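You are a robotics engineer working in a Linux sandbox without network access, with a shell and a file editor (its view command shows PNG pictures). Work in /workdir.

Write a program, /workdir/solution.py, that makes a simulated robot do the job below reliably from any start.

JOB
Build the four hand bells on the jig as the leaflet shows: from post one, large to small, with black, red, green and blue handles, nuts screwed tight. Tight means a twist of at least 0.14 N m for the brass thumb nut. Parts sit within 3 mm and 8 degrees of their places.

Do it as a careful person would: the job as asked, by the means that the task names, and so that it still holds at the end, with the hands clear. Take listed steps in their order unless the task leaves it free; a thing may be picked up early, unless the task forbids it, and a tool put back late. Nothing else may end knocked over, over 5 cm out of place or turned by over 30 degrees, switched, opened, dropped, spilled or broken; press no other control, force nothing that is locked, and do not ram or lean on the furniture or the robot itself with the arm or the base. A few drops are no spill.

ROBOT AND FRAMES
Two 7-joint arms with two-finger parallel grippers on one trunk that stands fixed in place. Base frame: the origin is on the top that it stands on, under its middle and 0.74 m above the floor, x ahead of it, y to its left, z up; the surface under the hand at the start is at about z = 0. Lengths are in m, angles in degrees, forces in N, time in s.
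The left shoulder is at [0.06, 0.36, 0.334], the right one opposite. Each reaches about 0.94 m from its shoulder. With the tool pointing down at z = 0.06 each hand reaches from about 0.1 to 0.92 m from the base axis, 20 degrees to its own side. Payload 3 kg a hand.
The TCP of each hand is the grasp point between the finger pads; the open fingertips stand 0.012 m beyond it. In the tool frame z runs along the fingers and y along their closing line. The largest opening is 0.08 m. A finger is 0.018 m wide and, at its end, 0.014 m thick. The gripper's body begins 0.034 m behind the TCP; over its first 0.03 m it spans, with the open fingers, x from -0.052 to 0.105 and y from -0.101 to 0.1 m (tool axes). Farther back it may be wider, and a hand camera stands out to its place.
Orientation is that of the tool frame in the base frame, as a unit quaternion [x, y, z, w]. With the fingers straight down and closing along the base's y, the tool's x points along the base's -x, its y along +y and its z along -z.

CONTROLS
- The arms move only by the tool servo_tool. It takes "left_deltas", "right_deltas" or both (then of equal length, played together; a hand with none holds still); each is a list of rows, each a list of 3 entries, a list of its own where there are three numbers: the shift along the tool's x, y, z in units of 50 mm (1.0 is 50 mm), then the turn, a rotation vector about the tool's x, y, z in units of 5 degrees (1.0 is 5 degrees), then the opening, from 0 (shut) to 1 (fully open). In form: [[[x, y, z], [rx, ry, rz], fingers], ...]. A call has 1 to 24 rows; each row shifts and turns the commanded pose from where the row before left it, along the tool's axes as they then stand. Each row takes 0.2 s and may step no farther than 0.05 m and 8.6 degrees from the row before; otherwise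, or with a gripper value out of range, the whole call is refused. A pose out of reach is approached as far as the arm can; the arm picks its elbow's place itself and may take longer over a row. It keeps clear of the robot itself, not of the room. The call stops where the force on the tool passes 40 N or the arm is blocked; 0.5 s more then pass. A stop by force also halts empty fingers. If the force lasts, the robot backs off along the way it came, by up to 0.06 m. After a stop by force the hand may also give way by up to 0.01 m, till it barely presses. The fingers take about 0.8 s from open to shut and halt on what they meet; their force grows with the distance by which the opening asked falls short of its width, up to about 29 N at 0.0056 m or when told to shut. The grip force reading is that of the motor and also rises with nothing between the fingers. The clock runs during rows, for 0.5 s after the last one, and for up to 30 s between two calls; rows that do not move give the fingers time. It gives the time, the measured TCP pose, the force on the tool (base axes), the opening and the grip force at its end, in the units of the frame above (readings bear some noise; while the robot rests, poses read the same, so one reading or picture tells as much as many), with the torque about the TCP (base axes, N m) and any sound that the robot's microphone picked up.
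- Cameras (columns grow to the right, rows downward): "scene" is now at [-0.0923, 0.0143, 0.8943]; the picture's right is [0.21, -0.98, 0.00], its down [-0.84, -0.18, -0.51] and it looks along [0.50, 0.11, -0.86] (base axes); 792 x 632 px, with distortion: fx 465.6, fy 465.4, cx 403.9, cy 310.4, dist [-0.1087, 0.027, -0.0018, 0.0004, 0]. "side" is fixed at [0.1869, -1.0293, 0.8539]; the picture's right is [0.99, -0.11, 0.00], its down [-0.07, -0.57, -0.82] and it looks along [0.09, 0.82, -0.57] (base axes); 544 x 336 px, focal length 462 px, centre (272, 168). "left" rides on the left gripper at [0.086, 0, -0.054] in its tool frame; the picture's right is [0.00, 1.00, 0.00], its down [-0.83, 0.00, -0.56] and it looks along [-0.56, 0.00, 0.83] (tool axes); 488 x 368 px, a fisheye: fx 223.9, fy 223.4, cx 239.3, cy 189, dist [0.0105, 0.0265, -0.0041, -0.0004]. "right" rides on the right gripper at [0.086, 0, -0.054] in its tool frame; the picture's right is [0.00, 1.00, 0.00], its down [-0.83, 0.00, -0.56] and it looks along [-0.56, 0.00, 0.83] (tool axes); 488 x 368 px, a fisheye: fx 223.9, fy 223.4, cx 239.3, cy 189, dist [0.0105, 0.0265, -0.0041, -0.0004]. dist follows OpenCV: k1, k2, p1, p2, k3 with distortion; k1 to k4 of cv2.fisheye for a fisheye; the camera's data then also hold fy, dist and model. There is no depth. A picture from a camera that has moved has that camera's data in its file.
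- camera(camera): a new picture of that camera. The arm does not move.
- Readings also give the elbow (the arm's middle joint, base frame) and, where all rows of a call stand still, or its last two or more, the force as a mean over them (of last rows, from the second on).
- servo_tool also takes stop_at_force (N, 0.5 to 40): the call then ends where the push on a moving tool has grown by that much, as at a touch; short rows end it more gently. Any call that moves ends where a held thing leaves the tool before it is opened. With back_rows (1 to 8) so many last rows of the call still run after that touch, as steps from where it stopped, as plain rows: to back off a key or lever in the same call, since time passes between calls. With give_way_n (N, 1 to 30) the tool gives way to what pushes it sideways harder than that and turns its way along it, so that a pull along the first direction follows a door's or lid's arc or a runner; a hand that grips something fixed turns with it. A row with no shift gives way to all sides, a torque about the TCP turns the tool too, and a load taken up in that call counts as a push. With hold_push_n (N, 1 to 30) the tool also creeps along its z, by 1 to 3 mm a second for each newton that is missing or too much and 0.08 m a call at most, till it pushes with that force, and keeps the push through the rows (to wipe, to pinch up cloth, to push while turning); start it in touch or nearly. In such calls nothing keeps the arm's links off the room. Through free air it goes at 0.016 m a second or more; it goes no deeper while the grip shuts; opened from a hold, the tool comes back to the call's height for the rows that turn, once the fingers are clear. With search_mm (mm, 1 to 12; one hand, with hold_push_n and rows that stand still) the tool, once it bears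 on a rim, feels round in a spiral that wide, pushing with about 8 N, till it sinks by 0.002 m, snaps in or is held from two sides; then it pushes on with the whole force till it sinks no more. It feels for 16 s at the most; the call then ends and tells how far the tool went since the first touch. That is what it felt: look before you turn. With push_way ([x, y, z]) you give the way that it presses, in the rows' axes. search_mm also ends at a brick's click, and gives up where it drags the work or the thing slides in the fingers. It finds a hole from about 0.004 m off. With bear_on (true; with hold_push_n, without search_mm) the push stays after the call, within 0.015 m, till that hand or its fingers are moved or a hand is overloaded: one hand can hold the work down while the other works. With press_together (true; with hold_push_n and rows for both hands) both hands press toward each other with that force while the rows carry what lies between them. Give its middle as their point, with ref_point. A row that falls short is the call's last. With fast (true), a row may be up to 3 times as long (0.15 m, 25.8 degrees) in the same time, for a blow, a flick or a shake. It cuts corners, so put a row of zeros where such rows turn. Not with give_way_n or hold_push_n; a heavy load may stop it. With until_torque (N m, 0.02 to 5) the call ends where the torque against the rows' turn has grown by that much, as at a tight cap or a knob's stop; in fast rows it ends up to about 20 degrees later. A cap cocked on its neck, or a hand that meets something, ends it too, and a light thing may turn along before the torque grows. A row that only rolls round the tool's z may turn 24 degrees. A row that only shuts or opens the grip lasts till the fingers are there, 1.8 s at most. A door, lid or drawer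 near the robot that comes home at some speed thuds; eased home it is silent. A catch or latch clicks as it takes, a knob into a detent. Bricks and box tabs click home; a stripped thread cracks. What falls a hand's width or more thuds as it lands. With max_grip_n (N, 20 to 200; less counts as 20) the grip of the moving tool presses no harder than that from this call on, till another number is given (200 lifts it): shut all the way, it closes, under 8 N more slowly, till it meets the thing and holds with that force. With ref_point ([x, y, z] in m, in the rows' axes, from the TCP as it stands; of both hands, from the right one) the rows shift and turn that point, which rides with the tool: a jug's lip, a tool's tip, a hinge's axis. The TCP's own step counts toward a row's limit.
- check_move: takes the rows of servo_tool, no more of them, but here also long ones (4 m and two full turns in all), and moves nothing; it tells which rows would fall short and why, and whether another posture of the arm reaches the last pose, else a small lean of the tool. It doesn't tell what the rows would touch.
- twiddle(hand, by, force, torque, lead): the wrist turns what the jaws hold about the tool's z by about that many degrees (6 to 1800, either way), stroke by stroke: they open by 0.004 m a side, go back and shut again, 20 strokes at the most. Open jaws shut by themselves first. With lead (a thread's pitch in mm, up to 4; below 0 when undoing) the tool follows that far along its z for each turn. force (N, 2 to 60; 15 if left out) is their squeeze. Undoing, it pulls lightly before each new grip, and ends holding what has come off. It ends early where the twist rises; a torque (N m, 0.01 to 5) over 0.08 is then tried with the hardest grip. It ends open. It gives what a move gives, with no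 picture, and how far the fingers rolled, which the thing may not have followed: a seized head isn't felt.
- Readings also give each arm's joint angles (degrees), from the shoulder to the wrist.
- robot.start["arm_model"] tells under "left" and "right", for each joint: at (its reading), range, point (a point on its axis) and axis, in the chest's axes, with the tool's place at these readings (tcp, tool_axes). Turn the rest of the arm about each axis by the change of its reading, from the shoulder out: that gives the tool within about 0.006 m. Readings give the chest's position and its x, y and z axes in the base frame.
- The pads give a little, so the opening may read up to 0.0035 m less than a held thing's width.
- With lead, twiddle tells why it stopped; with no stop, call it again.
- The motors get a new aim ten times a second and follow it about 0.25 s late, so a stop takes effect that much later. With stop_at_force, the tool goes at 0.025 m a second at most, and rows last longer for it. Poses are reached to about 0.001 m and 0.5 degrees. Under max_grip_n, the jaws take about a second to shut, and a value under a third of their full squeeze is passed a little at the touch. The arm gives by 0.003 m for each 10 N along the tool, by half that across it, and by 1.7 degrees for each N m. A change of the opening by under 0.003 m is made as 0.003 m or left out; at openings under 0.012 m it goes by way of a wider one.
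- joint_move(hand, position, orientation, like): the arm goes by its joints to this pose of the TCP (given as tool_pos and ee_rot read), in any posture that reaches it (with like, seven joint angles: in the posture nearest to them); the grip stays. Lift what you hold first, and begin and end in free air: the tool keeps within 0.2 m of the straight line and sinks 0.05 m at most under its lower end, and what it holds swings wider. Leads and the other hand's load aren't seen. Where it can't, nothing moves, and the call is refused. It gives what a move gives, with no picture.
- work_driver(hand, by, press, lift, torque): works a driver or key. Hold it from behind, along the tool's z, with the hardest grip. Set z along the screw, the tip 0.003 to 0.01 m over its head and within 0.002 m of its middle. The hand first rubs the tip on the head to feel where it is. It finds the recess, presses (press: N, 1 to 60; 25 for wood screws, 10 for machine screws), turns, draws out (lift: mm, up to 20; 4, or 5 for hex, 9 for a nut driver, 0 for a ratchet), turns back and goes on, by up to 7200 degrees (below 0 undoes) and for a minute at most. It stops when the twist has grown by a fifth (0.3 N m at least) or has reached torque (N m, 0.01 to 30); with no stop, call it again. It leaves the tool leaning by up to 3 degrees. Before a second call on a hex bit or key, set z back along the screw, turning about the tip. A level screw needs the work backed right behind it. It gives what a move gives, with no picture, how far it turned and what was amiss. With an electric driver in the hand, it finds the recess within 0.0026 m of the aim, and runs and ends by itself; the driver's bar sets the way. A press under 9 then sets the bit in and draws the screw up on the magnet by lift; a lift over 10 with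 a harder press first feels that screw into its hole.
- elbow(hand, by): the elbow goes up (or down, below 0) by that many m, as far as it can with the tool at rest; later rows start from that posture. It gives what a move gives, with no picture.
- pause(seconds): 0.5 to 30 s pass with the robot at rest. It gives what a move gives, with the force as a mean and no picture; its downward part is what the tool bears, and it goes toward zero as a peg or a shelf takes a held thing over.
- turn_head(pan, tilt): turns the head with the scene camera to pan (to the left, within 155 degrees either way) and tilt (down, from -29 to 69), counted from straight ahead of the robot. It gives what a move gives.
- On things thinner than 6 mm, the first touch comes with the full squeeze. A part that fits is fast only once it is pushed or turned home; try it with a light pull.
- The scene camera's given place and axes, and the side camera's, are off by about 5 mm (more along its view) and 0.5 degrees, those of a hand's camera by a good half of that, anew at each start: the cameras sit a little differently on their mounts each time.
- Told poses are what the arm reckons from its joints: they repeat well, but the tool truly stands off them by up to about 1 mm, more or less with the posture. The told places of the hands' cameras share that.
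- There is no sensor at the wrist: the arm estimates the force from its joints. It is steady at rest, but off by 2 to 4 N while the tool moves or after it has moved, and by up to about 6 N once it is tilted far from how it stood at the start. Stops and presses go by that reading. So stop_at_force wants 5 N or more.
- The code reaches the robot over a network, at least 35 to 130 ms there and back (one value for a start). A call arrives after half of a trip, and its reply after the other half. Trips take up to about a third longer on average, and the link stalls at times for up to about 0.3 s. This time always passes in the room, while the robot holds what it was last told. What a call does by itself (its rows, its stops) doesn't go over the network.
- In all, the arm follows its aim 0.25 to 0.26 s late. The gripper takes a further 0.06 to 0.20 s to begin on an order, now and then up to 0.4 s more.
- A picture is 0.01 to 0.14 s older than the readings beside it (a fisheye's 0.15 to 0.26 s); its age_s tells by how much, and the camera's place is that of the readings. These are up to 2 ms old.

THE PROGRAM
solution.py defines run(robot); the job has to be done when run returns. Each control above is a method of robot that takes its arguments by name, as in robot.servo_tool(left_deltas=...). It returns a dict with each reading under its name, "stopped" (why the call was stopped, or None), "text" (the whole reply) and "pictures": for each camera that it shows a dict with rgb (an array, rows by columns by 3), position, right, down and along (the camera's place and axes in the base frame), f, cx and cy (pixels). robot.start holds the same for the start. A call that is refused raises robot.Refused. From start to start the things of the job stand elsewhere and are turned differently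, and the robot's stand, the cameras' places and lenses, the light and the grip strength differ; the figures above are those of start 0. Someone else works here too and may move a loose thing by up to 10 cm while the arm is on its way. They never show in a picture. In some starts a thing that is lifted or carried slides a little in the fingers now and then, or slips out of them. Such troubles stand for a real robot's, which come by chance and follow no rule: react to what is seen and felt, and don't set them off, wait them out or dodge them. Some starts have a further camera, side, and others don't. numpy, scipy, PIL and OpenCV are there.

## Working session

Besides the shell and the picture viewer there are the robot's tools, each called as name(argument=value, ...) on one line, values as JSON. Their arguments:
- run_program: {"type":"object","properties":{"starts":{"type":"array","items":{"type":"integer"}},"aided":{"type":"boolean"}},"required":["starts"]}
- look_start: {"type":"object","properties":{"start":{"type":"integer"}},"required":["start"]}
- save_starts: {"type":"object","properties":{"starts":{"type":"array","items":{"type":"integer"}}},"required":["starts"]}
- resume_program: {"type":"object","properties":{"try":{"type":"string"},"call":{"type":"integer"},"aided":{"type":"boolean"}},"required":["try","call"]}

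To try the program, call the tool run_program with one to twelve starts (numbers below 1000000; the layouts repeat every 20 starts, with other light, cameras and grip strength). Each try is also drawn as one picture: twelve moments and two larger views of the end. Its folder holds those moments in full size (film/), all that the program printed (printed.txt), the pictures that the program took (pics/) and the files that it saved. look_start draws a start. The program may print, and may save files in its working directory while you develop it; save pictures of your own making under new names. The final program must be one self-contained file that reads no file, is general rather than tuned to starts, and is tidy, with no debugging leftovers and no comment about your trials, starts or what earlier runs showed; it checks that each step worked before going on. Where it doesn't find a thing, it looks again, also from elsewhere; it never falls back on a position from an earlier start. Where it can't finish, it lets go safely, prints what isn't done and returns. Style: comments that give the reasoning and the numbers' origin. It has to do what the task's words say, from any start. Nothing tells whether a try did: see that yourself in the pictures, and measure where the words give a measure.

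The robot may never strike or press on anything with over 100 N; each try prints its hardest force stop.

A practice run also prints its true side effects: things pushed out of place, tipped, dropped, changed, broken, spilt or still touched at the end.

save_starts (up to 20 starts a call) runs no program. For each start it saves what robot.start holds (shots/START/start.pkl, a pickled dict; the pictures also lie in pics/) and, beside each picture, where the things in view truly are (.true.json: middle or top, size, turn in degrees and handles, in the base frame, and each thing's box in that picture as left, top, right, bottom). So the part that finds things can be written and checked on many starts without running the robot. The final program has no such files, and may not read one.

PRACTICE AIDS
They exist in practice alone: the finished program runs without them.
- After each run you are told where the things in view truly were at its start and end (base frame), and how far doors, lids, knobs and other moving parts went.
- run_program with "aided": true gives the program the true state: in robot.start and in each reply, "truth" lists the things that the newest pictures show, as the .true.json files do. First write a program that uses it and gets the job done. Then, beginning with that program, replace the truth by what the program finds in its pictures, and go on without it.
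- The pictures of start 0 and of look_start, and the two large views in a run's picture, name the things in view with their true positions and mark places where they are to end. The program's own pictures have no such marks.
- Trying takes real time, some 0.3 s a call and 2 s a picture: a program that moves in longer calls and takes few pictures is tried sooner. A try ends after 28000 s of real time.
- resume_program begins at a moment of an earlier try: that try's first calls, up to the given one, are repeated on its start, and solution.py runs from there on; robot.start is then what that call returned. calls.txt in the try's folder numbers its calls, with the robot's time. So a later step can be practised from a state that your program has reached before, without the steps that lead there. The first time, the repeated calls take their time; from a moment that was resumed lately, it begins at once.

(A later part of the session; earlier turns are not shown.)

View /workdir/runs/014_start0/film.png

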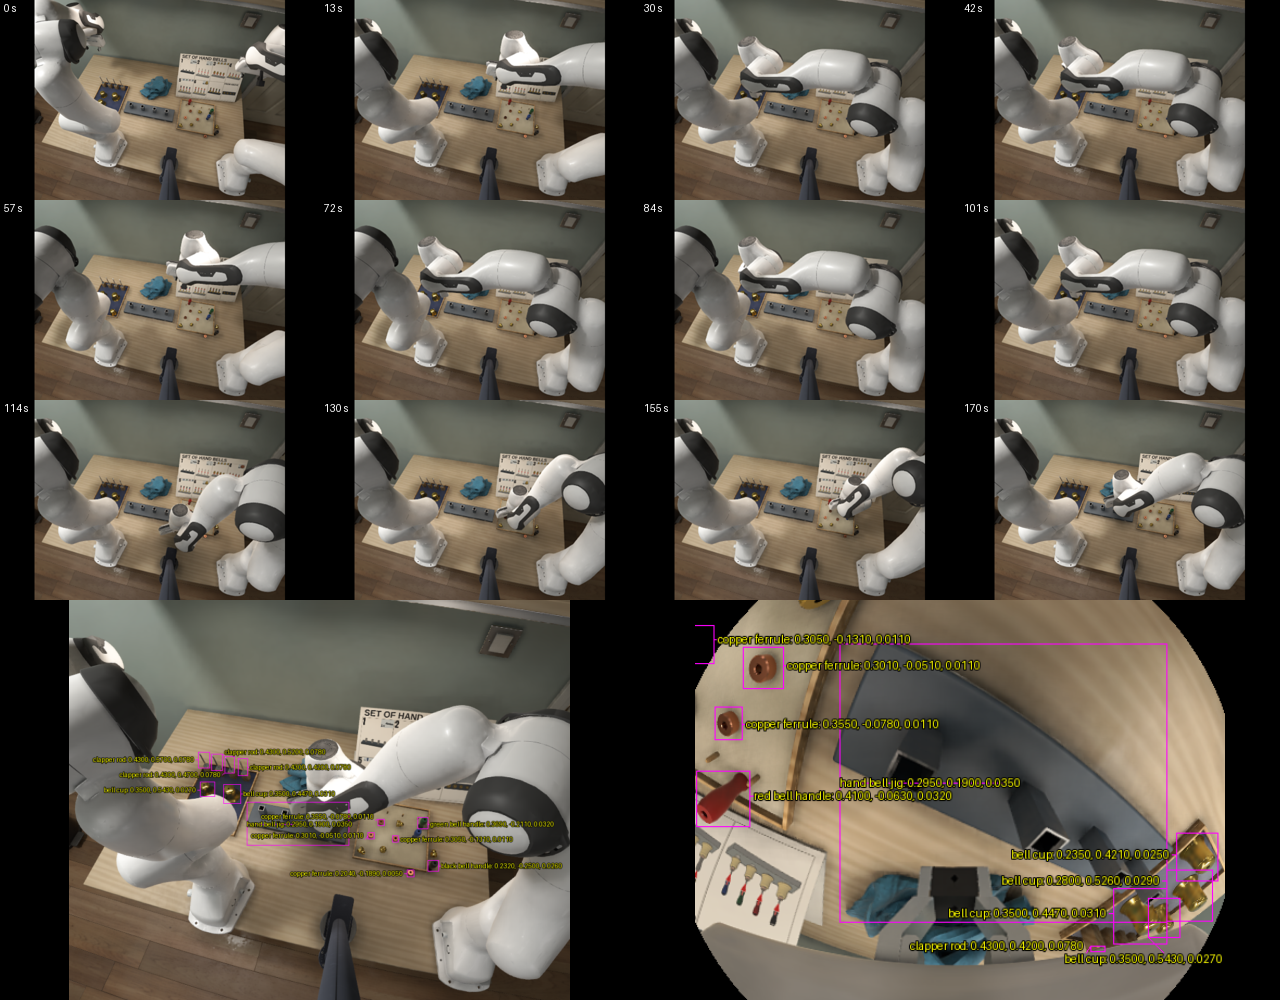

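```bash
cd /workdir/dev; ls; cat mk.sh; wc -l p*.py
```

```text
a.png
b.png
base0.py
base1.py
cam.py
dbg.py
exp.sh
frames.pkl
kin.py
lib.py
mk.sh
old
p1_core.py
p2_fit.py
p3_shapes.py
p4_see.py
p5_plan.py
p6_bench.py
p7_job.py
sheet.py
show.py
survey_body.py
t.py
t2.py
t3.py
x.py
#!/bin/bash
# usage: mk.sh [extra files]  -> builds ../solution.py from p[0-9]_*.py and the extras
cd /workdir/dev
( for p in p[0-9]_*.py "$@"; do cat $p; echo; echo; done ) > ../solution.py
python -m py_compile ../solution.py
  309 p1_core.py
   82 p2_fit.py
  130 p3_shapes.py
  256 p4_see.py
  116 p5_plan.py
  145 p6_bench.py
  380 p7_job.py
 1418 total
```

```bash
cd /workdir/dev; cat p1_core.py p2_fit.py
```

```text
"""Builds four hand bells on their jig: rods, cups, ferrules, handles and nuts, as the leaflet shows.

Lengths are in metres and angles in degrees, in the base frame unless a comment says otherwise.
"""
import math
import time
from dataclasses import dataclass, replace
from functools import cache, cached_property
from itertools import product

import cv2
import numpy as np
from scipy import ndimage
from scipy.optimize import least_squares, linear_sum_assignment
from scipy.spatial.transform import Rotation

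MM = 0.001
UP = np.array([0.0, 0.0, 1.0])


class Trouble(Exception):
    """A step did not work out; the caller looks again and retries, or gives the step up."""


# ---------------------------------------------------------------------------------- geometry

def unit(v):
    return v / np.linalg.norm(v, axis=-1, keepdims=True)


def heading(yaw):
    """The level unit vector at this angle from the base's x."""
    return np.array([math.cos(math.radians(yaw)), math.sin(math.radians(yaw)), 0.0])


def bearing(v):
    return math.degrees(math.atan2(v[1], v[0]))


def wrap(angle, period=360.0):
    return (angle + period / 2) % period - period / 2


def at(point, z):
    return np.array([point[0], point[1], z])


def apart(a, b):
    """Distance as seen from above."""
    return math.hypot(a[0] - b[0], a[1] - b[1])


def hand_axes(yaw, pitch=0.0):
    """Tool axes (columns). At pitch 0 the fingers point down and the hand's camera faces `yaw`;
    a positive pitch turns the hand about its closing line so that the camera rises."""
    return Rotation.from_euler("yz", [pitch, yaw], degrees=True).as_matrix() @ np.diag([-1.0, 1.0, -1.0])


# -------------------------------------------------------------------------------- kinematics

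# Link lengths and joint ranges as robot.start["arm_model"] lays them out.
UPPER_ARM, FOREARM, KNEE, WRIST_OFFSET, HAND_LENGTH = 0.316, 0.384, 0.0825, 0.088, 0.207
SHOULDER = {"left": np.array([0.06, 0.36, 0.334]), "right": np.array([0.06, -0.36, 0.334])}
# The fourth joint is kept above 45: the arm is straight, and can pull no more, at 27.
JOINT_LOW = np.array([-164, -99, -164, 45, -164, -33, -209])
JOINT_HIGH = np.array([164, 99, 164, 174, 164, 179, 119])


def angle_about(a, b, axis):
    return np.degrees(np.arctan2((np.cross(a, b) * axis).sum(-1), (a * b).sum(-1)))


def postures(side, point, axes):
    """Joint angles (rows) that reach a tool pose. The last joint is swept; it fixes the wrist's
    centre, the triangle shoulder-elbow-wrist gives the elbow, and the joint axes give the rest."""
    mirror = 1 if side == "right" else -1
    q7 = np.tile(np.arange(JOINT_LOW[6], JOINT_HIGH[6], 3.0), 2)
    branch = np.repeat([1, -1], len(q7) // 2)
    roll = np.radians(q7 * mirror)[:, None]
    offset = -np.cos(roll) * axes[:, 0] + np.sin(roll) * axes[:, 1]
    axis6 = np.cross(offset, axes[:, 2])
    span = point - HAND_LENGTH * axes[:, 2] - WRIST_OFFSET * offset - SHOULDER[side]
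    length, along = np.linalg.norm(span, axis=1), unit(span)
    upper, fore = math.hypot(UPPER_ARM, KNEE), math.hypot(FOREARM, KNEE)
    with np.errstate(invalid="ignore", divide="ignore"):
        inner = np.arccos((upper ** 2 + fore ** 2 - length ** 2) / (2 * upper * fore))
        q4 = np.pi - inner + math.atan2(KNEE, UPPER_ARM) + math.atan2(KNEE, FOREARM)
        slant = np.arcsin(upper * np.sin(inner) / length) + math.atan2(KNEE, FOREARM)
        share = (along * axis6).sum(1)
        across = unit(axis6 - share[:, None] * along)
        cosine = -share / np.sqrt(1 - share ** 2) / np.tan(slant)
        swing = cosine[:, None] * across + (branch * np.sqrt(1 - cosine ** 2))[:, None] * np.cross(along, across)
    axis5 = np.cos(slant)[:, None] * along + np.sin(slant)[:, None] * swing
    axis4 = np.cross(along, swing)
    axis3 = np.cos(slant - q4)[:, None] * along + np.sin(slant - q4)[:, None] * swing
    q5, q6 = angle_about(axis4, axis6, axis5), angle_about(axis5, axes[:, 2], axis6)
    found = []
    for lean in (1, -1):
        q1 = np.arctan2(lean * axis3[:, 1], lean * axis3[:, 0])
        q2 = lean * np.arccos(np.clip(axis3[:, 2], -1, 1))
        q3 = angle_about(np.c_[-np.sin(q1), np.cos(q1), 0 * q1], axis4, axis3)
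        found.append(np.c_[mirror * np.degrees(q1), np.degrees(q2), mirror * q3, np.degrees(q4), mirror * q5, q6, q7])
    found = np.vstack(found)
    return found[np.isfinite(found).all(1)]


def best_posture(side, point, axes):
    """The easiest elbow-up posture for a pose and its ease (higher is better), or (None, -inf)."""
    q = postures(side, point, axes)
    # A degree of the elbow's range is worth more travel of the hand than one of any other joint.
    room = (np.minimum(q - JOINT_LOW, JOINT_HIGH - q) * [1, 1, 1, 2.5, 1, 1, 1]).min(1)
    usable = (room > 8) & (abs(q[:, 2]) < 60) & (abs(q[:, 4]) < 75)
    if not usable.any():
        return None, -math.inf
    ease = np.where(usable, np.minimum(room, 40) - 0.25 * abs(q[:, 2]) - 0.1 * abs(q[:, 4]), -math.inf)
    return q[ease.argmax()], ease.max()


# ------------------------------------------------------------------------------------ cameras

CAMERA_IN_TOOL = np.array([0.086, 0.0, -0.054])
CAMERA_AXES = np.array([[0, 1, 0], [-0.826, 0, -0.5636], [-0.5636, 0, 0.826]])  # right, down, along


class View:
    """A picture with its camera. `mount` corrects the told camera pose: a shift and a rotation
    vector (radians), both in the camera's own axes."""

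    def __init__(self, picture, mount=np.zeros(6)):
        self.picture = picture
        self.rgb = np.asarray(picture["rgb"], np.float32)
        told = Rotation.from_matrix([picture["right"], picture["down"], picture["along"]]).as_matrix()
        self.axes = Rotation.from_rotvec(mount[3:]).as_matrix().T @ told
        self.eye = np.asarray(picture["position"], float) + mount[:3] @ told
        self.focal = np.array([picture["f"], picture.get("fy", picture["f"])])
        self.centre = np.array([picture["cx"], picture["cy"]])
        self.dist = np.asarray(picture.get("dist", np.zeros(5)), float)
        self.fisheye = picture.get("model") == "fisheye"
        self.likenesses = {}

    def pixels(self, points):
        """Picture coordinates of points (any array with 3 in its last axis)."""
        c = (np.asarray(points) - self.eye) @ self.axes.T
        k = self.dist
        if self.fisheye:
            radius = np.hypot(c[..., 0], c[..., 1]) + 1e-12
            angle = np.arctan2(radius, c[..., 2])
            a2 = angle * angle
            scale = angle * (1 + a2 * (k[0] + a2 * (k[1] + a2 * (k[2] + a2 * k[3])))) / radius
            flat = c[..., :2] * scale[..., None]
        else:
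            x, y = (np.clip(c[..., i] / np.maximum(c[..., 2], 1e-6), -2, 2) for i in (0, 1))
            r2 = x * x + y * y
            scale = 1 + r2 * (k[0] + r2 * (k[1] + r2 * k[4]))
            flat = np.stack([x * scale + 2 * k[2] * x * y + k[3] * (r2 + 2 * x * x),
                             y * scale + 2 * k[3] * x * y + k[2] * (r2 + 2 * y * y)], -1)
        return flat * self.focal + self.centre

    def sample(self, image, points):
        """Values of a picture-sized image at 3D points; 0 outside the picture."""
        uv = self.pixels(points).astype(np.float32)
        rows = uv.reshape(-1, uv.shape[-2], 2)
        values = cv2.remap(image, rows[..., 0], rows[..., 1], cv2.INTER_LINEAR)
        return values.reshape(uv.shape[:-1] + image.shape[2:])

    @cached_property
    def clear(self):
        """1 where the picture shows the room: for a hand, inside the lens's circle and off the gripper."""
        rows, columns = np.indices(self.rgb.shape[:2])
        across, down = (columns - self.centre[0]) / self.focal[0], (rows - self.centre[1]) / self.focal[1]
        if not self.fisheye:
            return np.ones(rows.shape, np.float32)
        return ((np.hypot(across, down) < 1.03) & (down < np.where(abs(across) < 0.28, 0.52, 0.19))).astype(np.float32)

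    @cached_property
    def tint(self):
        """Log red/green, log blue/green and log brightness, each relative to the table's wood.
        The wood is taken from the warmer of the bright pixels, which undoes the camera's cast."""
        logs = np.log(cv2.GaussianBlur(self.rgb, (0, 0), 0.7) + 8)
        tint = np.dstack([logs[..., 0] - logs[..., 1], logs[..., 2] - logs[..., 1], logs.mean(2)])
        pixels = tint[::2, ::2][self.clear[::2, ::2] > 0]
        pixels = pixels[pixels[:, 2] > np.quantile(pixels[:, 2], 0.45)]
        warmth = pixels[:, 0] - pixels[:, 1]
        low, high = np.quantile(warmth, [0.7, 0.92])
        return tint - np.median(pixels[(warmth >= low) & (warmth <= high)], 0)

    @cached_property
    def slopes(self):
        """Change of each colour per pixel along the rows and columns, relative to the light there."""
        light = cv2.GaussianBlur(self.rgb.mean(2), (0, 0), 6)[..., None] + 15
        smooth = cv2.GaussianBlur(self.rgb, (0, 0), 0.7)
        return [cv2.Scharr(smooth, -1, *order) / 32 / light for order in ((1, 0), (0, 1))]


# --------------------------------------------------------------------------------------- arms

FULL_OPENING = 0.08
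TRAVEL_Z, PARK_Z = 0.27, 0.33
STILL = [0.0, 0.0, 0.0]


class Arm:
    """One arm. Rows of servo_tool add up on the commanded pose, so that pose is kept here as
    `point` and `axes`; `reached` is what the arm tells."""

    def __init__(self, robot, side):
        self.robot, self.side = robot, side
        self.reply = robot.start
        self.opening = self.reading("finger_gap")
        self.mount = np.zeros(6)
        self.parked = False
        self.take_stock()

    def reading(self, name):
        return self.reply[f"{self.side}_{name}"]

    @property
    def reached(self):
        return np.array(self.reading("tool_pos"), float)

    def take_stock(self):
        self.point, self.axes = self.reached, Rotation.from_quat(self.reading("ee_rot")).as_matrix()

    def rows_to(self, point, axes, step):
        """Equal rows from the commanded pose to a new one (a row may turn 8.6 degrees at most)."""
        turn = Rotation.from_matrix(self.axes.T @ axes).as_rotvec()
        count = max(1, math.ceil(np.linalg.norm(point - self.point) / step), math.ceil(np.degrees(np.linalg.norm(turn)) / 8))
        grip = min(1.0, self.opening / FULL_OPENING)
        rows = []
        for i in range(count):
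            frame = self.axes @ Rotation.from_rotvec(turn * i / count).as_matrix()
            shift = frame.T @ (point - self.point) / count
            rows.append([(shift / 0.05).tolist(), (np.degrees(turn / count) / 5).tolist(), grip])
        return rows

    def play(self, rows, **options):
        self.reply = self.robot.servo_tool(**{f"{self.side}_deltas": rows}, **options)
        return self.reply["stopped"]

    def glide(self, point=None, axes=None, step=0.04, **options):
        """Moves the tool along a straight line. Returns whether a stop cut the move short."""
        point = self.point if point is None else np.asarray(point, float)
        axes = self.axes if axes is None else axes
        rows = self.rows_to(point, axes, step)
        stopped = any(self.play(rows[first:first + 24], **options) for first in range(0, len(rows), 24))
        if stopped:
            # The commanded pose stays on the line, about where the tool has come to.
            way = point - self.point
            point = self.point + way * ((self.reached - self.point) @ way) / (way @ way + 1e-12)
        self.take_stock()
        if np.linalg.norm(self.point - point) < 4 * MM and np.abs(self.axes - axes).max() < 0.03:
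            self.point, self.axes = point, axes
        elif not stopped:
            raise Trouble(f"the {self.side} arm fell short of {np.round(point, 3)}")
        return stopped

    def move(self, point=None, axes=None):
        """A move that should meet nothing."""
        if self.glide(point, axes):
            raise Trouble(f"the {self.side} arm was stopped: {self.reply['stopped']}")

    def centre_on(self, point):
        """Goes to a point, then takes out what friction has left of the sideways error."""
        self.move(point)
        miss = at(point - self.reached, 0)
        if np.linalg.norm(miss) > 0.4 * MM:
            self.move(self.point + miss)

    def lower_to(self, z, step=5 * MM):
        """Goes down gently. Returns whether the hand got there before it met something. The force
        reading is off by up to 4 N on the move, so a touch has to be twice that."""
        return not self.glide(at(self.point, z), step=step, stop_at_force=8)

    def set_fingers(self, opening):
        self.opening = opening
        self.play([[STILL, STILL, min(1.0, opening / FULL_OPENING)]])
        return self.reading("finger_gap")

    def go(self, point, axes):
        """Goes to a pose by way of the travel height, in the best posture for it."""
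        high = at(point, max(point[2], TRAVEL_Z))
        posture = best_posture(self.side, high, axes)[0]
        if posture is None:
            raise Trouble(f"the {self.side} arm cannot reach {np.round(point, 3)}")
        if self.point[2] < TRAVEL_Z - MM:
            self.move(at(self.point, TRAVEL_Z))
        try:
            self.reply = self.robot.joint_move(hand=self.side, position=high.tolist(), like=posture.tolist(),
                                               orientation=Rotation.from_matrix(axes).as_quat().tolist())
        except self.robot.Refused as refusal:
            raise Trouble(f"the {self.side} arm finds no way: {refusal}") from None
        if self.reply["stopped"]:
            self.take_stock()
            raise Trouble(f"the {self.side} arm was stopped: {self.reply['stopped']}")
        self.point, self.axes = high, axes
        self.move(point)

    def look(self):
        # A fisheye's picture is up to 0.26 s old, so the arm has to have been at rest that long.
        time.sleep(0.4)
        return View(self.robot.camera(camera=self.side)["pictures"][self.side], self.mount)


def viewpoint(target, distance, yaw, lean, pitch):
    """Tool pose that puts the hand's camera `distance` from a target, seeing it toward `yaw`
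    at `lean` from straight down."""
    axes = hand_axes(yaw, pitch)
    sight = math.sin(math.radians(lean)) * heading(yaw) - math.cos(math.radians(lean)) * UP
    return target - distance * sight - axes @ CAMERA_IN_TOOL, axes
# ------------------------------------------------------------------- fitting outlines to edges

def level_grid(centre, half, pitch):
    """Points of a level square grid; its columns run along the base's x, its rows along y."""
    steps = np.arange(-round(half / pitch), round(half / pitch) + 1) * pitch
    return centre + np.stack([*np.meshgrid(steps, steps), np.zeros((len(steps), len(steps)))], -1)


def polygon(corners, spacing=1 * MM):
    """An outline (points and their tangents) along a closed polygon."""
    points, tangents = [], []
    for start, end in zip(corners, np.roll(corners, -1, 0)):
        count = max(1, round(np.linalg.norm(end - start) / spacing))
        points.append(start + np.outer((np.arange(count) + 0.5) / count, end - start))
        tangents.append(np.tile(unit(end - start), (count, 1)))
    return np.vstack(points), np.vstack(tangents)


def rectangle(centre, yaw, length, width, spacing=1 * MM):
    corners = [(-1, -1), (1, -1), (1, 1), (-1, 1)]
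    return polygon(np.array([centre + (a * length * heading(yaw) + b * width * heading(yaw + 90)) / 2
                             for a, b in corners]), spacing)


def circle(centre, radius, count=48):
    angle = np.linspace(0, 2 * np.pi, count, endpoint=False)
    ring = np.c_[np.cos(angle), np.sin(angle), 0 * angle]
    return centre + radius * ring, np.cross(UP, ring)


def joined(*outlines):
    return tuple(np.vstack(column) for column in zip(*outlines))


def edge_strength(view, outline, shifts):
    """For each shift of an outline: how sharply the picture changes across it, from 0 to 1."""
    points, tangents = outline
    along = unit(view.pixels(points + 0.1 * MM * tangents) - view.pixels(points))
    moved = points + shifts[:, None]
    slope_x, slope_y = (view.sample(slopes, moved) for slopes in view.slopes)
    across = slope_x * along[:, 1:] - slope_y * along[:, :1]
    # Saturating, so that a highlight's edge counts no more than a plain one.
    return np.tanh(np.linalg.norm(across, axis=2) / 0.3).mean(1)


def fit_shift(pairs, reach, plane=np.eye(3)[:2]):
    """The shift within `plane` that lays outlines best on the edges of their views, and the
    strength of those edges. `pairs` holds (view, outline)."""
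    best = np.zeros(3)
    for half, pitch in ((reach, 0.5 * MM), (0.5 * MM, 0.1 * MM)):
        shifts = best + level_grid(np.zeros(3), half, pitch).reshape(-1, 3)[:, :2] @ plane
        strength = np.mean([edge_strength(view, outline, shifts) for view, outline in pairs], 0)
        best = shifts[strength.argmax()]
    return best, strength.max()


# The outline of a dark pad of the open gripper as the hand's camera sees it, in tool axes.
PAD = np.array([[8.8, 49.0, 9.4], [8.8, 39.6, 9.4], [-8.8, 40.1, 9.4],
                [-8.8, 40.1, -5.8], [-8.8, 48.3, -6.1], [8.8, 48.7, -5.8]]) * MM


def fit_mount(views):
    """Finds the error of a hand camera's told pose from where it sees the two open pads. That
    makes it right at the TCP, where it matters. Also returns how clear the pads' edges were."""
    # The mean of several pictures keeps the pads and washes out what lies behind them.
    picture = dict(views[-1].picture, rgb=np.mean([view.rgb for view in views], 0))
    told = View(picture)
    axes = told.axes.T @ CAMERA_AXES
    outlines = [polygon(told.eye + (PAD * [1, side, 1] - CAMERA_IN_TOOL) @ axes.T) for side in (-1, 1)]
    middles = np.array([points.mean(0) for points, _ in outlines])
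    likely_error = np.array([2 * MM, 2 * MM, 5 * MM, 0.004, 0.004, 0.004])  # from the cameras' data
    mount = np.zeros(6)
    for reach in (10 * MM, 2 * MM, 1 * MM):
        view = View(picture, mount)
        shifts, strengths = zip(*(fit_shift([(view, outline)], reach, axes.T[1:]) for outline in outlines))
        seen = view.pixels(middles + shifts)

        def misses(x):
            return np.r_[(View(picture, x * likely_error).pixels(middles) - seen).ravel() / 0.1, x]

        mount = least_squares(misses, np.zeros(6)).x * likely_error
    return mount, min(strengths)
```

```bash
cd /workdir/dev; cat p3_shapes.py p4_see.py
```

```text
# ---------------------------------------------------------------------------------- the parts

class Shape:
    """A turned part. `profile` lists (height, radius) in mm; `rings` the circles on it that show
    from above, such as its bore."""

    def __init__(self, name, colour, profile, rings=()):
        self.name, self.colour = name, colour
        self.profile = np.array(profile, float) * MM
        self.rings = np.array(rings, float).reshape(-1, 2) * MM
        self.height, self.radius = self.profile.max(0)

    def radius_at(self, height):
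        return np.interp(height, *self.profile.T)

    def outline(self, view, base):
        """The edges that a camera sees of the part standing on `base`. Seen from the camera,
        level circles stay circles on a level plane, so the silhouette is the rim of their union."""
        heights = np.union1d(self.profile[:, 0], np.arange(0, self.height, 1.5 * MM))
        radii = self.radius_at(heights)
        points, tangents = joined(*(circle(base + h * UP, r, 60) for h, r in zip(heights, radii)))
        drop = view.eye[2] - base[2] - heights
        flat = (points - view.eye)[:, :2] / (view.eye[2] - points[:, 2:])
        centres = (base - view.eye)[:2] / drop[:, None]
        depth = (radii / drop - np.linalg.norm(flat[:, None] - centres, axis=2)).max(1) * drop.mean()
        rim = np.flatnonzero(depth < 0.02 * MM)
        # Keep one point for each millimetre of the rim.
        rim = rim[np.unique((flat[rim] * drop.mean() / MM).round(), axis=0, return_index=True)[1]]
        return joined((points[rim], tangents[rim]), *(circle(base + h * UP, r, 40) for h, r in self.rings))


def cup_shape(name, height, mouth, waist):
    profile = [(0, mouth), (2, mouth - 0.5), (0.18 * height, 0.45 * waist + 0.55 * mouth), (0.4 * height, waist + 0.5),
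               (0.86 * height, waist), (0.92 * height, 0.8 * waist), (0.97 * height, 0.5 * waist), (height, 2.6)]
    return Shape(name, "brass", profile, [(height, 2.6)])


CUPS = [cup_shape(f"{size} cup", 49 - 4 * i, 29.25 - 2.65 * i, 19.8 - 1.0 * i)
        for i, size in enumerate(("largest", "large", "small", "smallest"))]
FERRULE = Shape("ferrule", "copper", [(0, 8.9), (10, 8.9)], [(10, 8.9), (10, 3)])
HANDLES = [Shape(f"{colour} handle", colour, [(0, 8.7), (3, 8.7), (12, 6.8), (20, 7.5), (30, 9.6), (40, 10.3), (47, 10), (52, 9)], [(52, 3)])
           for colour in ("black", "red", "green", "blue")]
NUT = Shape("nut", "brass", [(0, 10.4), (11, 10.4), (11.1, 5), (14, 6.3), (17, 7), (20, 6.3), (22.5, 4.3), (25, 1)])
# The rod from its collar up; its square shank and its clapper hang 35 mm under the collar.
ROD = Shape("rod", None, [(0, 10.5), (2, 10.5), (2.1, 2.5), (77, 2.5)], [(2, 10.5), (77, 2.5)])
SHAFT = Shape("shaft", None, [(0, 2.5), (50, 2.5)])
TIP = Shape("tip", None, [(0, 2.5), (9, 2.5)], [(9, 2.5)])
ROD_HANG = 0.035


@dataclass(eq=False)
class Part:
    """A part somewhere: `base` is the middle of its lower face and `axis` points to its top."""
    shape: Shape
    base: np.ndarray
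    axis: np.ndarray

    @property
    def upright(self):
        return self.axis[2] > 0.9

    @property
    def middle(self):
        return self.base + self.axis * self.shape.height / 2

    def seen_from(self, point, axes):
        """The same part in the axes of a tool at this pose."""
        return Part(self.shape, axes.T @ (self.base - point), axes.T @ self.axis)

    def carried(self, point, axes):
        """Undoes seen_from."""
        return Part(self.shape, point + axes @ self.base, axes @ self.axis)

    def hoops(self):
        """Points on the part's surface: one circle for each entry of its profile."""
        across = unit(np.cross(self.axis, [0.3, 0.5, 0.8]))
        ring = circle(np.zeros(3), 1, 24)[0] @ [across, np.cross(self.axis, across), self.axis]
        return np.array([self.base + height * self.axis + radius * ring for height, radius in self.shape.profile])


@dataclass
class Frame:
    """A rectangular thing on the table; its length runs toward `yaw`."""
    centre: np.ndarray
    yaw: float
    length: float
    width: float

    def point(self, along, across, z):
        return at(self.centre + along * heading(self.yaw) + across * heading(self.yaw + 90), z)

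    def holds(self, point, margin=0.0):
        offset = point - self.centre
        return ((abs(offset @ heading(self.yaw)) < self.length / 2 + margin)
                & (abs(offset @ heading(self.yaw + 90)) < self.width / 2 + margin))

    def outline(self, z, inset=0.0):
        return rectangle(at(self.centre, z), self.yaw, self.length - 2 * inset, self.width - 2 * inset, 4 * MM)

    def reversed(self):
        return replace(self, yaw=self.yaw + 180)


# Sizes of the fixtures, measured in pictures. A tray's length runs toward its pegs or rod holders.
JIG_SIZE, PLATE_TOP, POST_TOP = (0.33, 0.084), 0.022, 0.070
POST_SPACING, POST_WIDTH, SOCKET_WIDTH = 0.079, 0.018, 0.0135
CUP_TRAY_SIZE, SMALL_TRAY_SIZE = (0.257, 0.218), (0.220, 0.234)
TRAY_FLOOR, RIM_TOP, RIM_WIDTH = 0.006, 0.016, 0.005
HOLDERS, HOLDER_TOP, HOLDER_WIDTH = [(0.095, (i - 1.5) * 0.05) for i in range(4)], 0.046, 0.024
PEGS, PEG_TOP = [(0.068, (i - 1.5) * 0.051) for i in range(4)], 0.02
LEAFLET_SLOPE, LEAFLET_TOP = 1.25, 0.23
STAND_FRONT = 0.1  # how far ahead the foot of the head's pole reaches


def post_top(jig, index):
    """The jig's length runs from post one (index 0) to post four."""
    return jig.point((index - 1.5) * POST_SPACING, 0, POST_TOP)


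def post_outline(jig, index):
    return joined(*(rectangle(post_top(jig, index), jig.yaw, side, side) for side in (POST_WIDTH, SOCKET_WIDTH)))


def jig_outline(jig):
    return joined(jig.outline(PLATE_TOP), *(post_outline(jig, index) for index in range(4)))


def tray_outline(tray):
    """The edges of the rim's shaded inner wall; its outer edge is wood on wood and hardly shows."""
    return joined(tray.outline(RIM_TOP, RIM_WIDTH), tray.outline(TRAY_FLOOR, RIM_WIDTH))
# ------------------------------------------------------------------------------ finding things

CLUTTER_CELL = 0.02
SEARCH_HALF = 0.2  # parts are looked for this far around the middle of an overview


def ramp(values, low, high):
    return np.clip((values - low) / (high - low), 0, 1)


def likeness(view, colour):
    """How much each pixel looks like a material, from 0 to 1. The bounds lie midway between the
    material's tint (see View.tint) and that of whatever on the table looks most like it."""
    if colour not in view.likenesses:
        red, blue, light = np.moveaxis(view.tint, 2, 0)

        def close_to(red_there, blue_there, reach):
            return ramp(np.hypot(red - red_there, blue - blue_there), reach, reach / 2)

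        rule = {
            "wood": lambda: ramp(red - blue, -0.09, -0.03) * ramp(abs(red), 0.3, 0.2),
            "jig": lambda: close_to(-0.17, 0.25, 0.13) * ramp(light, -1.0, -0.8),
            "felt": lambda: close_to(-0.22, 0.5, 0.25),
            "card": lambda: close_to(-0.06, 0.055, 0.07),
            "brass": lambda: ramp(-blue - 0.8 * abs(red - 0.02), 0.08, 0.24),
            "copper": lambda: ramp(red + 0.5 * np.minimum(blue + 0.1, 0), 0.12, 0.22) * ramp(red, 0.55, 0.45),
            "black": lambda: ramp(light, -0.6, -0.95) * close_to(-0.07, 0.1, 0.22),
            "red": lambda: ramp(red, 0.35, 0.5),
            "green": lambda: ramp(-red, 0.22, 0.36) * ramp(-blue, -0.1, 0),
            "blue": lambda: ramp(blue, 0.3, 0.45) * ramp(-red, 0.05, 0.15),
        }[colour]
        view.likenesses[colour] = (rule() * view.clear).astype(np.float32)
    return view.likenesses[colour]


def find_frame(view, colour, size, z, around, reach):
    """The rectangle that has the most of a colour inside and wood around it, or None. The bar is
    low, since the robot's own shoulder can hide half of a tray from the head."""
    pitch = 4 * MM
    grid = level_grid(at(around, z), reach + 0.2, pitch)
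    coloured, wooden = (view.sample(likeness(view, name), grid) for name in (colour, "wood"))
    coloured *= grid[..., 0] > STAND_FRONT
    offsets = level_grid(np.zeros(3), 0.2, pitch)
    best, frame = 0.2, None
    for yaw in range(-90, 90, 2):
        beyond = np.maximum(abs(offsets @ heading(yaw)) - size[0] / 2, abs(offsets @ heading(yaw + 90)) - size[1] / 2)
        inside, outside = (cv2.matchTemplate(image, np.float32(mask / mask.sum()), cv2.TM_CCORR) for image, mask in (
            (coloured, beyond < -RIM_WIDTH), (1 + wooden - coloured, (beyond > -RIM_WIDTH) & (beyond < 0.012))))
        _, score, _, (column, row) = cv2.minMaxLoc(inside * outside)
        if score > best:
            best, frame = score, Frame(at(grid[row + len(offsets) // 2, column + len(offsets) // 2], 0), yaw, *size)
    return frame


def refit_frame(views, frame, outline, reach):
    """Moves and turns a frame till its outline lies on the edges. Also returns their strength."""
    for turns, pitch, reach in ((np.arange(-4, 4.1, 1), 1.5 * MM, reach), (np.arange(-0.6, 0.61, 0.2), 0.5 * MM, 1.5 * MM)):
        shifts = level_grid(np.zeros(3), reach, pitch).reshape(-1, 3)
        strength = np.array([np.mean([edge_strength(view, outline(replace(frame, yaw=frame.yaw + turn)), shifts)
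                                      for view in views], 0) for turn in turns])
        turn, shift = np.unravel_index(strength.argmax(), strength.shape)
        frame = replace(frame, centre=frame.centre + shifts[shift], yaw=frame.yaw + turns[turn])
    return frame, strength.max()


def digit_contrast(view, jig):
    """How much the four places of the digits stand out on the long side of the jig that faces a view."""
    side = np.sign((view.eye - jig.centre) @ heading(jig.yaw + 90))

    def light(along):
        spots = [jig.point(along + a * MM, side * jig.width / 2, z * MM) for a in range(-4, 5) for z in range(5, 15)]
        return view.sample(view.tint[..., 2].copy(), np.array(spots)).mean()

    places = (np.arange(4) - 1.5) * POST_SPACING
    return np.median([light(place) - (light(place - 0.015) + light(place + 0.015)) / 2 for place in places])


def find_tray(views, colour, size, fittings, around):
    """A tray near a place, with its length toward the end that has the fittings."""
    rough = find_frame(views[0], colour, size, TRAY_FLOOR, around, 0.15)
    if rough is None:
        return None
    # The trays are nearly square, so only the edges tell their length from their width.
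    tray, _ = max((refit_frame(views, replace(rough, yaw=rough.yaw + turn), tray_outline, 9 * MM) for turn in (0, 90)),
                  key=lambda result: result[1])

    def floor_showing(frame):
        spots = np.array([circle(frame.point(*place, TRAY_FLOOR + 4 * MM), 1.5 * MM, 8)[0] for place in fittings])
        return np.median(np.mean([view.sample(likeness(view, colour), spots) for view in views], (0, 2)))

    return min(tray, tray.reversed(), key=floor_showing)


def find_clutter(view, fixtures):
    """Cells of the table (middle and height) that are covered by something large, such as the
    leaflet. One picture tells no heights, so each is taken to rise steeply from its near edge."""
    pitch = 4 * MM
    # Nearer than x = 0.38 the robot's own arms fill the head's picture.
    grid = level_grid(np.array([0.38 + 0.8, 0.15, 0]), 0.8, pitch)[:, :round(0.4 / pitch)]
    covered = view.sample(view.clear - np.maximum(likeness(view, "wood"), likeness(view, "card")), grid) > 0.5
    for fixture in fixtures:
        covered &= ~fixture.holds(grid, 0.015)
    covered = cv2.morphologyEx(np.uint8(covered), cv2.MORPH_CLOSE, disc(3))
    covered = cv2.morphologyEx(covered, cv2.MORPH_OPEN, disc(0.05 / pitch)) > 0
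    step = round(CLUTTER_CELL / pitch)
    heights = np.minimum(LEAFLET_SLOPE * (np.cumsum(covered, 1) * pitch + CLUTTER_CELL), LEAFLET_TOP)
    chosen = covered[::step, ::step]
    return np.c_[grid[::step, ::step][chosen][:, :2], heights[::step, ::step][chosen]]


def fit_standing(views, shape, base, reach):
    """A part standing near `base`, and the strength of its edges."""
    shift, strength = fit_shift([(view, shape.outline(view, base)) for view in views], reach)
    return Part(shape, base + shift, UP), strength


def silhouette(part, eye, origin, half, pitch):
    """The part's mask on the level grid around `origin`, as cast from a camera's place."""
    hoops = part.hoops()
    flat = eye + (hoops - eye) * (eye[2] - origin[2]) / (eye[2] - hoops[..., 2:])
    cells = ((flat - origin)[..., :2] / pitch + half) * 16
    mask = np.zeros((2 * half + 1, 2 * half + 1), np.uint8)
    for pair in zip(cells, cells[1:]):
        cv2.fillConvexPoly(mask, cv2.convexHull(np.vstack(pair).round().astype(np.int32)), 1, shift=4)
    return mask.astype(np.float32)


def lying(shape, middle, floor, yaw):
    """A part on its side. A cup rests on its mouth and shoulder, any other on its widest hoop."""
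    dip = math.atan2(shape.radius - shape.radius_at(0.86 * shape.height), 0.86 * shape.height) if shape in CUPS else 0
    axis = math.cos(dip) * heading(yaw) - math.sin(dip) * UP
    return Part(shape, at(middle - axis * shape.height / 2, floor + shape.radius * math.cos(dip)), axis)


def disc(diameter):
    size = 2 * round(diameter / 2) + 1
    return cv2.getStructuringElement(cv2.MORPH_ELLIPSE, (size, size))


def colour_map(view, colour, grid):
    """A colour's likeness on a level grid, with gaps of up to 6 mm (highlights, bores) filled in."""
    pitch = grid[0, 1, 0] - grid[0, 0, 0]
    return cv2.morphologyEx(view.sample(likeness(view, colour), grid), cv2.MORPH_CLOSE, disc(6 * MM / pitch))


def match_colour(views, parts, reach):
    """Of several poses of a part, each shifted by up to `reach`, the one whose silhouettes best
    cover its colour in the views. Also returns the fit: the colour's share inside them less that
    in a 3 mm band around them, so 1 at best."""
    shape = parts[0].shape
    pitch = 1 * MM if shape.height > 0.03 else 0.5 * MM
    half, slack = round(1.1 * max(shape.height, 2 * shape.radius) / pitch), round(reach / pitch)
    origin = parts[0].middle
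    grid = level_grid(origin, (half + slack) * pitch, pitch)
    # Pixels that the gripper hides count as half coloured.
    maps = [colour_map(view, shape.colour, grid) + (1 - view.sample(view.clear, grid)) / 2 for view in views]
    results = []
    for part in parts:
        fits = 0
        for view, coloured in zip(views, maps):
            inside = silhouette(part, view.eye, origin, half, pitch)
            band = cv2.dilate(inside, disc(6 * MM / pitch)) - inside
            fits += cv2.matchTemplate(coloured, inside / inside.sum() - band / band.sum(), cv2.TM_CCORR) / len(views)
        _, fit, _, (column, row) = cv2.minMaxLoc(fits)
        results.append((replace(part, base=part.base + np.array([column - slack, row - slack, 0]) * pitch), fit))
    return max(results, key=lambda result: result[1])


def fit_pose(views, shape, spot, floor):
    """The way of standing or lying near a spot that fits the part's colour best, and that fit."""
    poses = [Part(shape, at(spot, floor), UP)] + [lying(shape, spot, floor, yaw) for yaw in range(0, 360, 20)]
    part, fit = match_colour(views, poses, 10 * MM)
    if part.upright:
        return part, fit
    return match_colour(views, [lying(shape, part.middle, floor, bearing(part.axis) + turn) for turn in range(-15, 16, 3)], 3 * MM)


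def peaks(score, grid, least, spacing):
    """The points of a grid where a score peaks, the highest first."""
    top = (score > least) & (score == ndimage.maximum_filter(score, round(spacing / (grid[0, 1, 0] - grid[0, 0, 0]))))
    return grid[top][np.argsort(-score[top])][:24]


def colour_spots(views, shape, z, centre):
    """Places where the views agree on about as much of a part's colour as the part has."""
    pitch = 1.5 * MM
    grid = level_grid(at(centre, z), SEARCH_HALF, pitch)
    amount = sum(colour_map(view, shape.colour, grid) for view in views)
    amount /= np.maximum(1, sum(view.sample(view.clear, grid) for view in views))
    # A surround that has the colour too marks something larger than the part.
    near, around = (cv2.GaussianBlur(amount, (0, 0), share * shape.radius / pitch) for share in (0.6, 2))
    return peaks(near - around, grid, 0.25, 2 * shape.radius)


def bore_spots(views, z, centre):
    """Places where the views agree on a dark hole in a lighter ring. That finds a standing
    ferrule even where its top mirrors the lamp and shows no colour."""
    grid = level_grid(at(centre, z), SEARCH_HALF, 1 * MM)
    depths = []
    for view in views:
        light = cv2.GaussianBlur(view.sample(view.tint[..., 2].copy(), grid), (0, 0), 1)
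        ring = np.zeros((13, 13), np.uint8)
        cv2.circle(ring, (6, 6), 6, 1)
        depths.append(np.where(view.sample(view.clear, grid) > 0.5, cv2.erode(light, ring) - light, np.nan))
    return peaks(np.nan_to_num(np.fmin.reduce(depths)), grid, 0.08, 0.016)


def find_parts(views, shapes, centre, floor_under):
    """The loose parts of these shapes around a place, the clearest first. `floor_under` gives the
    height that a part would rest at, or None where no loose part can be."""
    found = []

    def places(spots):
        return [at(spot, floor_under(spot)) for spot in spots if floor_under(spot) is not None]

    cups = [shape for shape in CUPS if shape in shapes]
    if cups:
        # A cup's skirt mirrors the felt, so only its dome has colour, and only edges tell its size.
        spots = places(colour_spots(views, cups[-1], 0.035, centre))
        fits = [[fit_standing(views, shape, spot, 7 * MM) for shape in cups] for spot in spots]
        strengths = np.array([[strength for _, strength in row] for row in fits]).reshape(-1, len(cups))
        for row, column in zip(*linear_sum_assignment(-strengths)):
            part, fit = fits[row][column]
            found.append((part, fit) if fit > 0.5 else fit_pose(views, part.shape, spots[row], spots[row][2]))
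    if FERRULE in shapes:
        for spot in places(bore_spots(views, 0.014, centre)):
            part, strength = fit_standing(views, FERRULE, spot, 3 * MM)
            top = circle(part.base + FERRULE.height * UP, 6 * MM)[0]
            # Handles have a bore too, and a nut's knurls can look like one.
            if max(np.mean([view.sample(likeness(view, other.colour), top) for view in views]) for other in (NUT, *HANDLES)) < 0.25:
                found.append((part, strength + 0.05))
    for shape in (NUT, *HANDLES, FERRULE):
        for z in ((0.015, 0.045) if shape in HANDLES else (0.015,)) if shape in shapes else ():
            for spot in places(colour_spots(views, shape, z, centre)):
                if shape is not FERRULE or all(apart(spot, part.middle) > 0.012 or fit < 0.45 for part, fit in found):
                    found.append(fit_pose(views, shape, spot, spot[2]))
    parts = []
    for part, fit in sorted(found, key=lambda result: -result[1]):
        overlaps = any(apart(part.middle, other.middle) < 0.8 * (part.shape.radius + other.shape.radius) for other in parts)
        surplus = part.shape in HANDLES and any(other.shape is part.shape for other in parts)
        if fit > 0.45 and not overlaps and not surplus and floor_under(part.middle) is not None:
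            parts.append(part)
    return parts


def find_rods(views, tray):
    """The rods that stand in the tray's holders."""
    rods = []
    for place in HOLDERS:
        rod, _ = fit_standing(views, ROD, tray.point(*place, HOLDER_TOP), 4 * MM)
        shaft = rod.base + (ROD.height - SHAFT.height) * UP
        strength = fit_standing(views, SHAFT, shaft, 1 * MM)[1]
        log("rod", strength)
        if strength > 0.35:
            rods.append(rod)
    return rods
```

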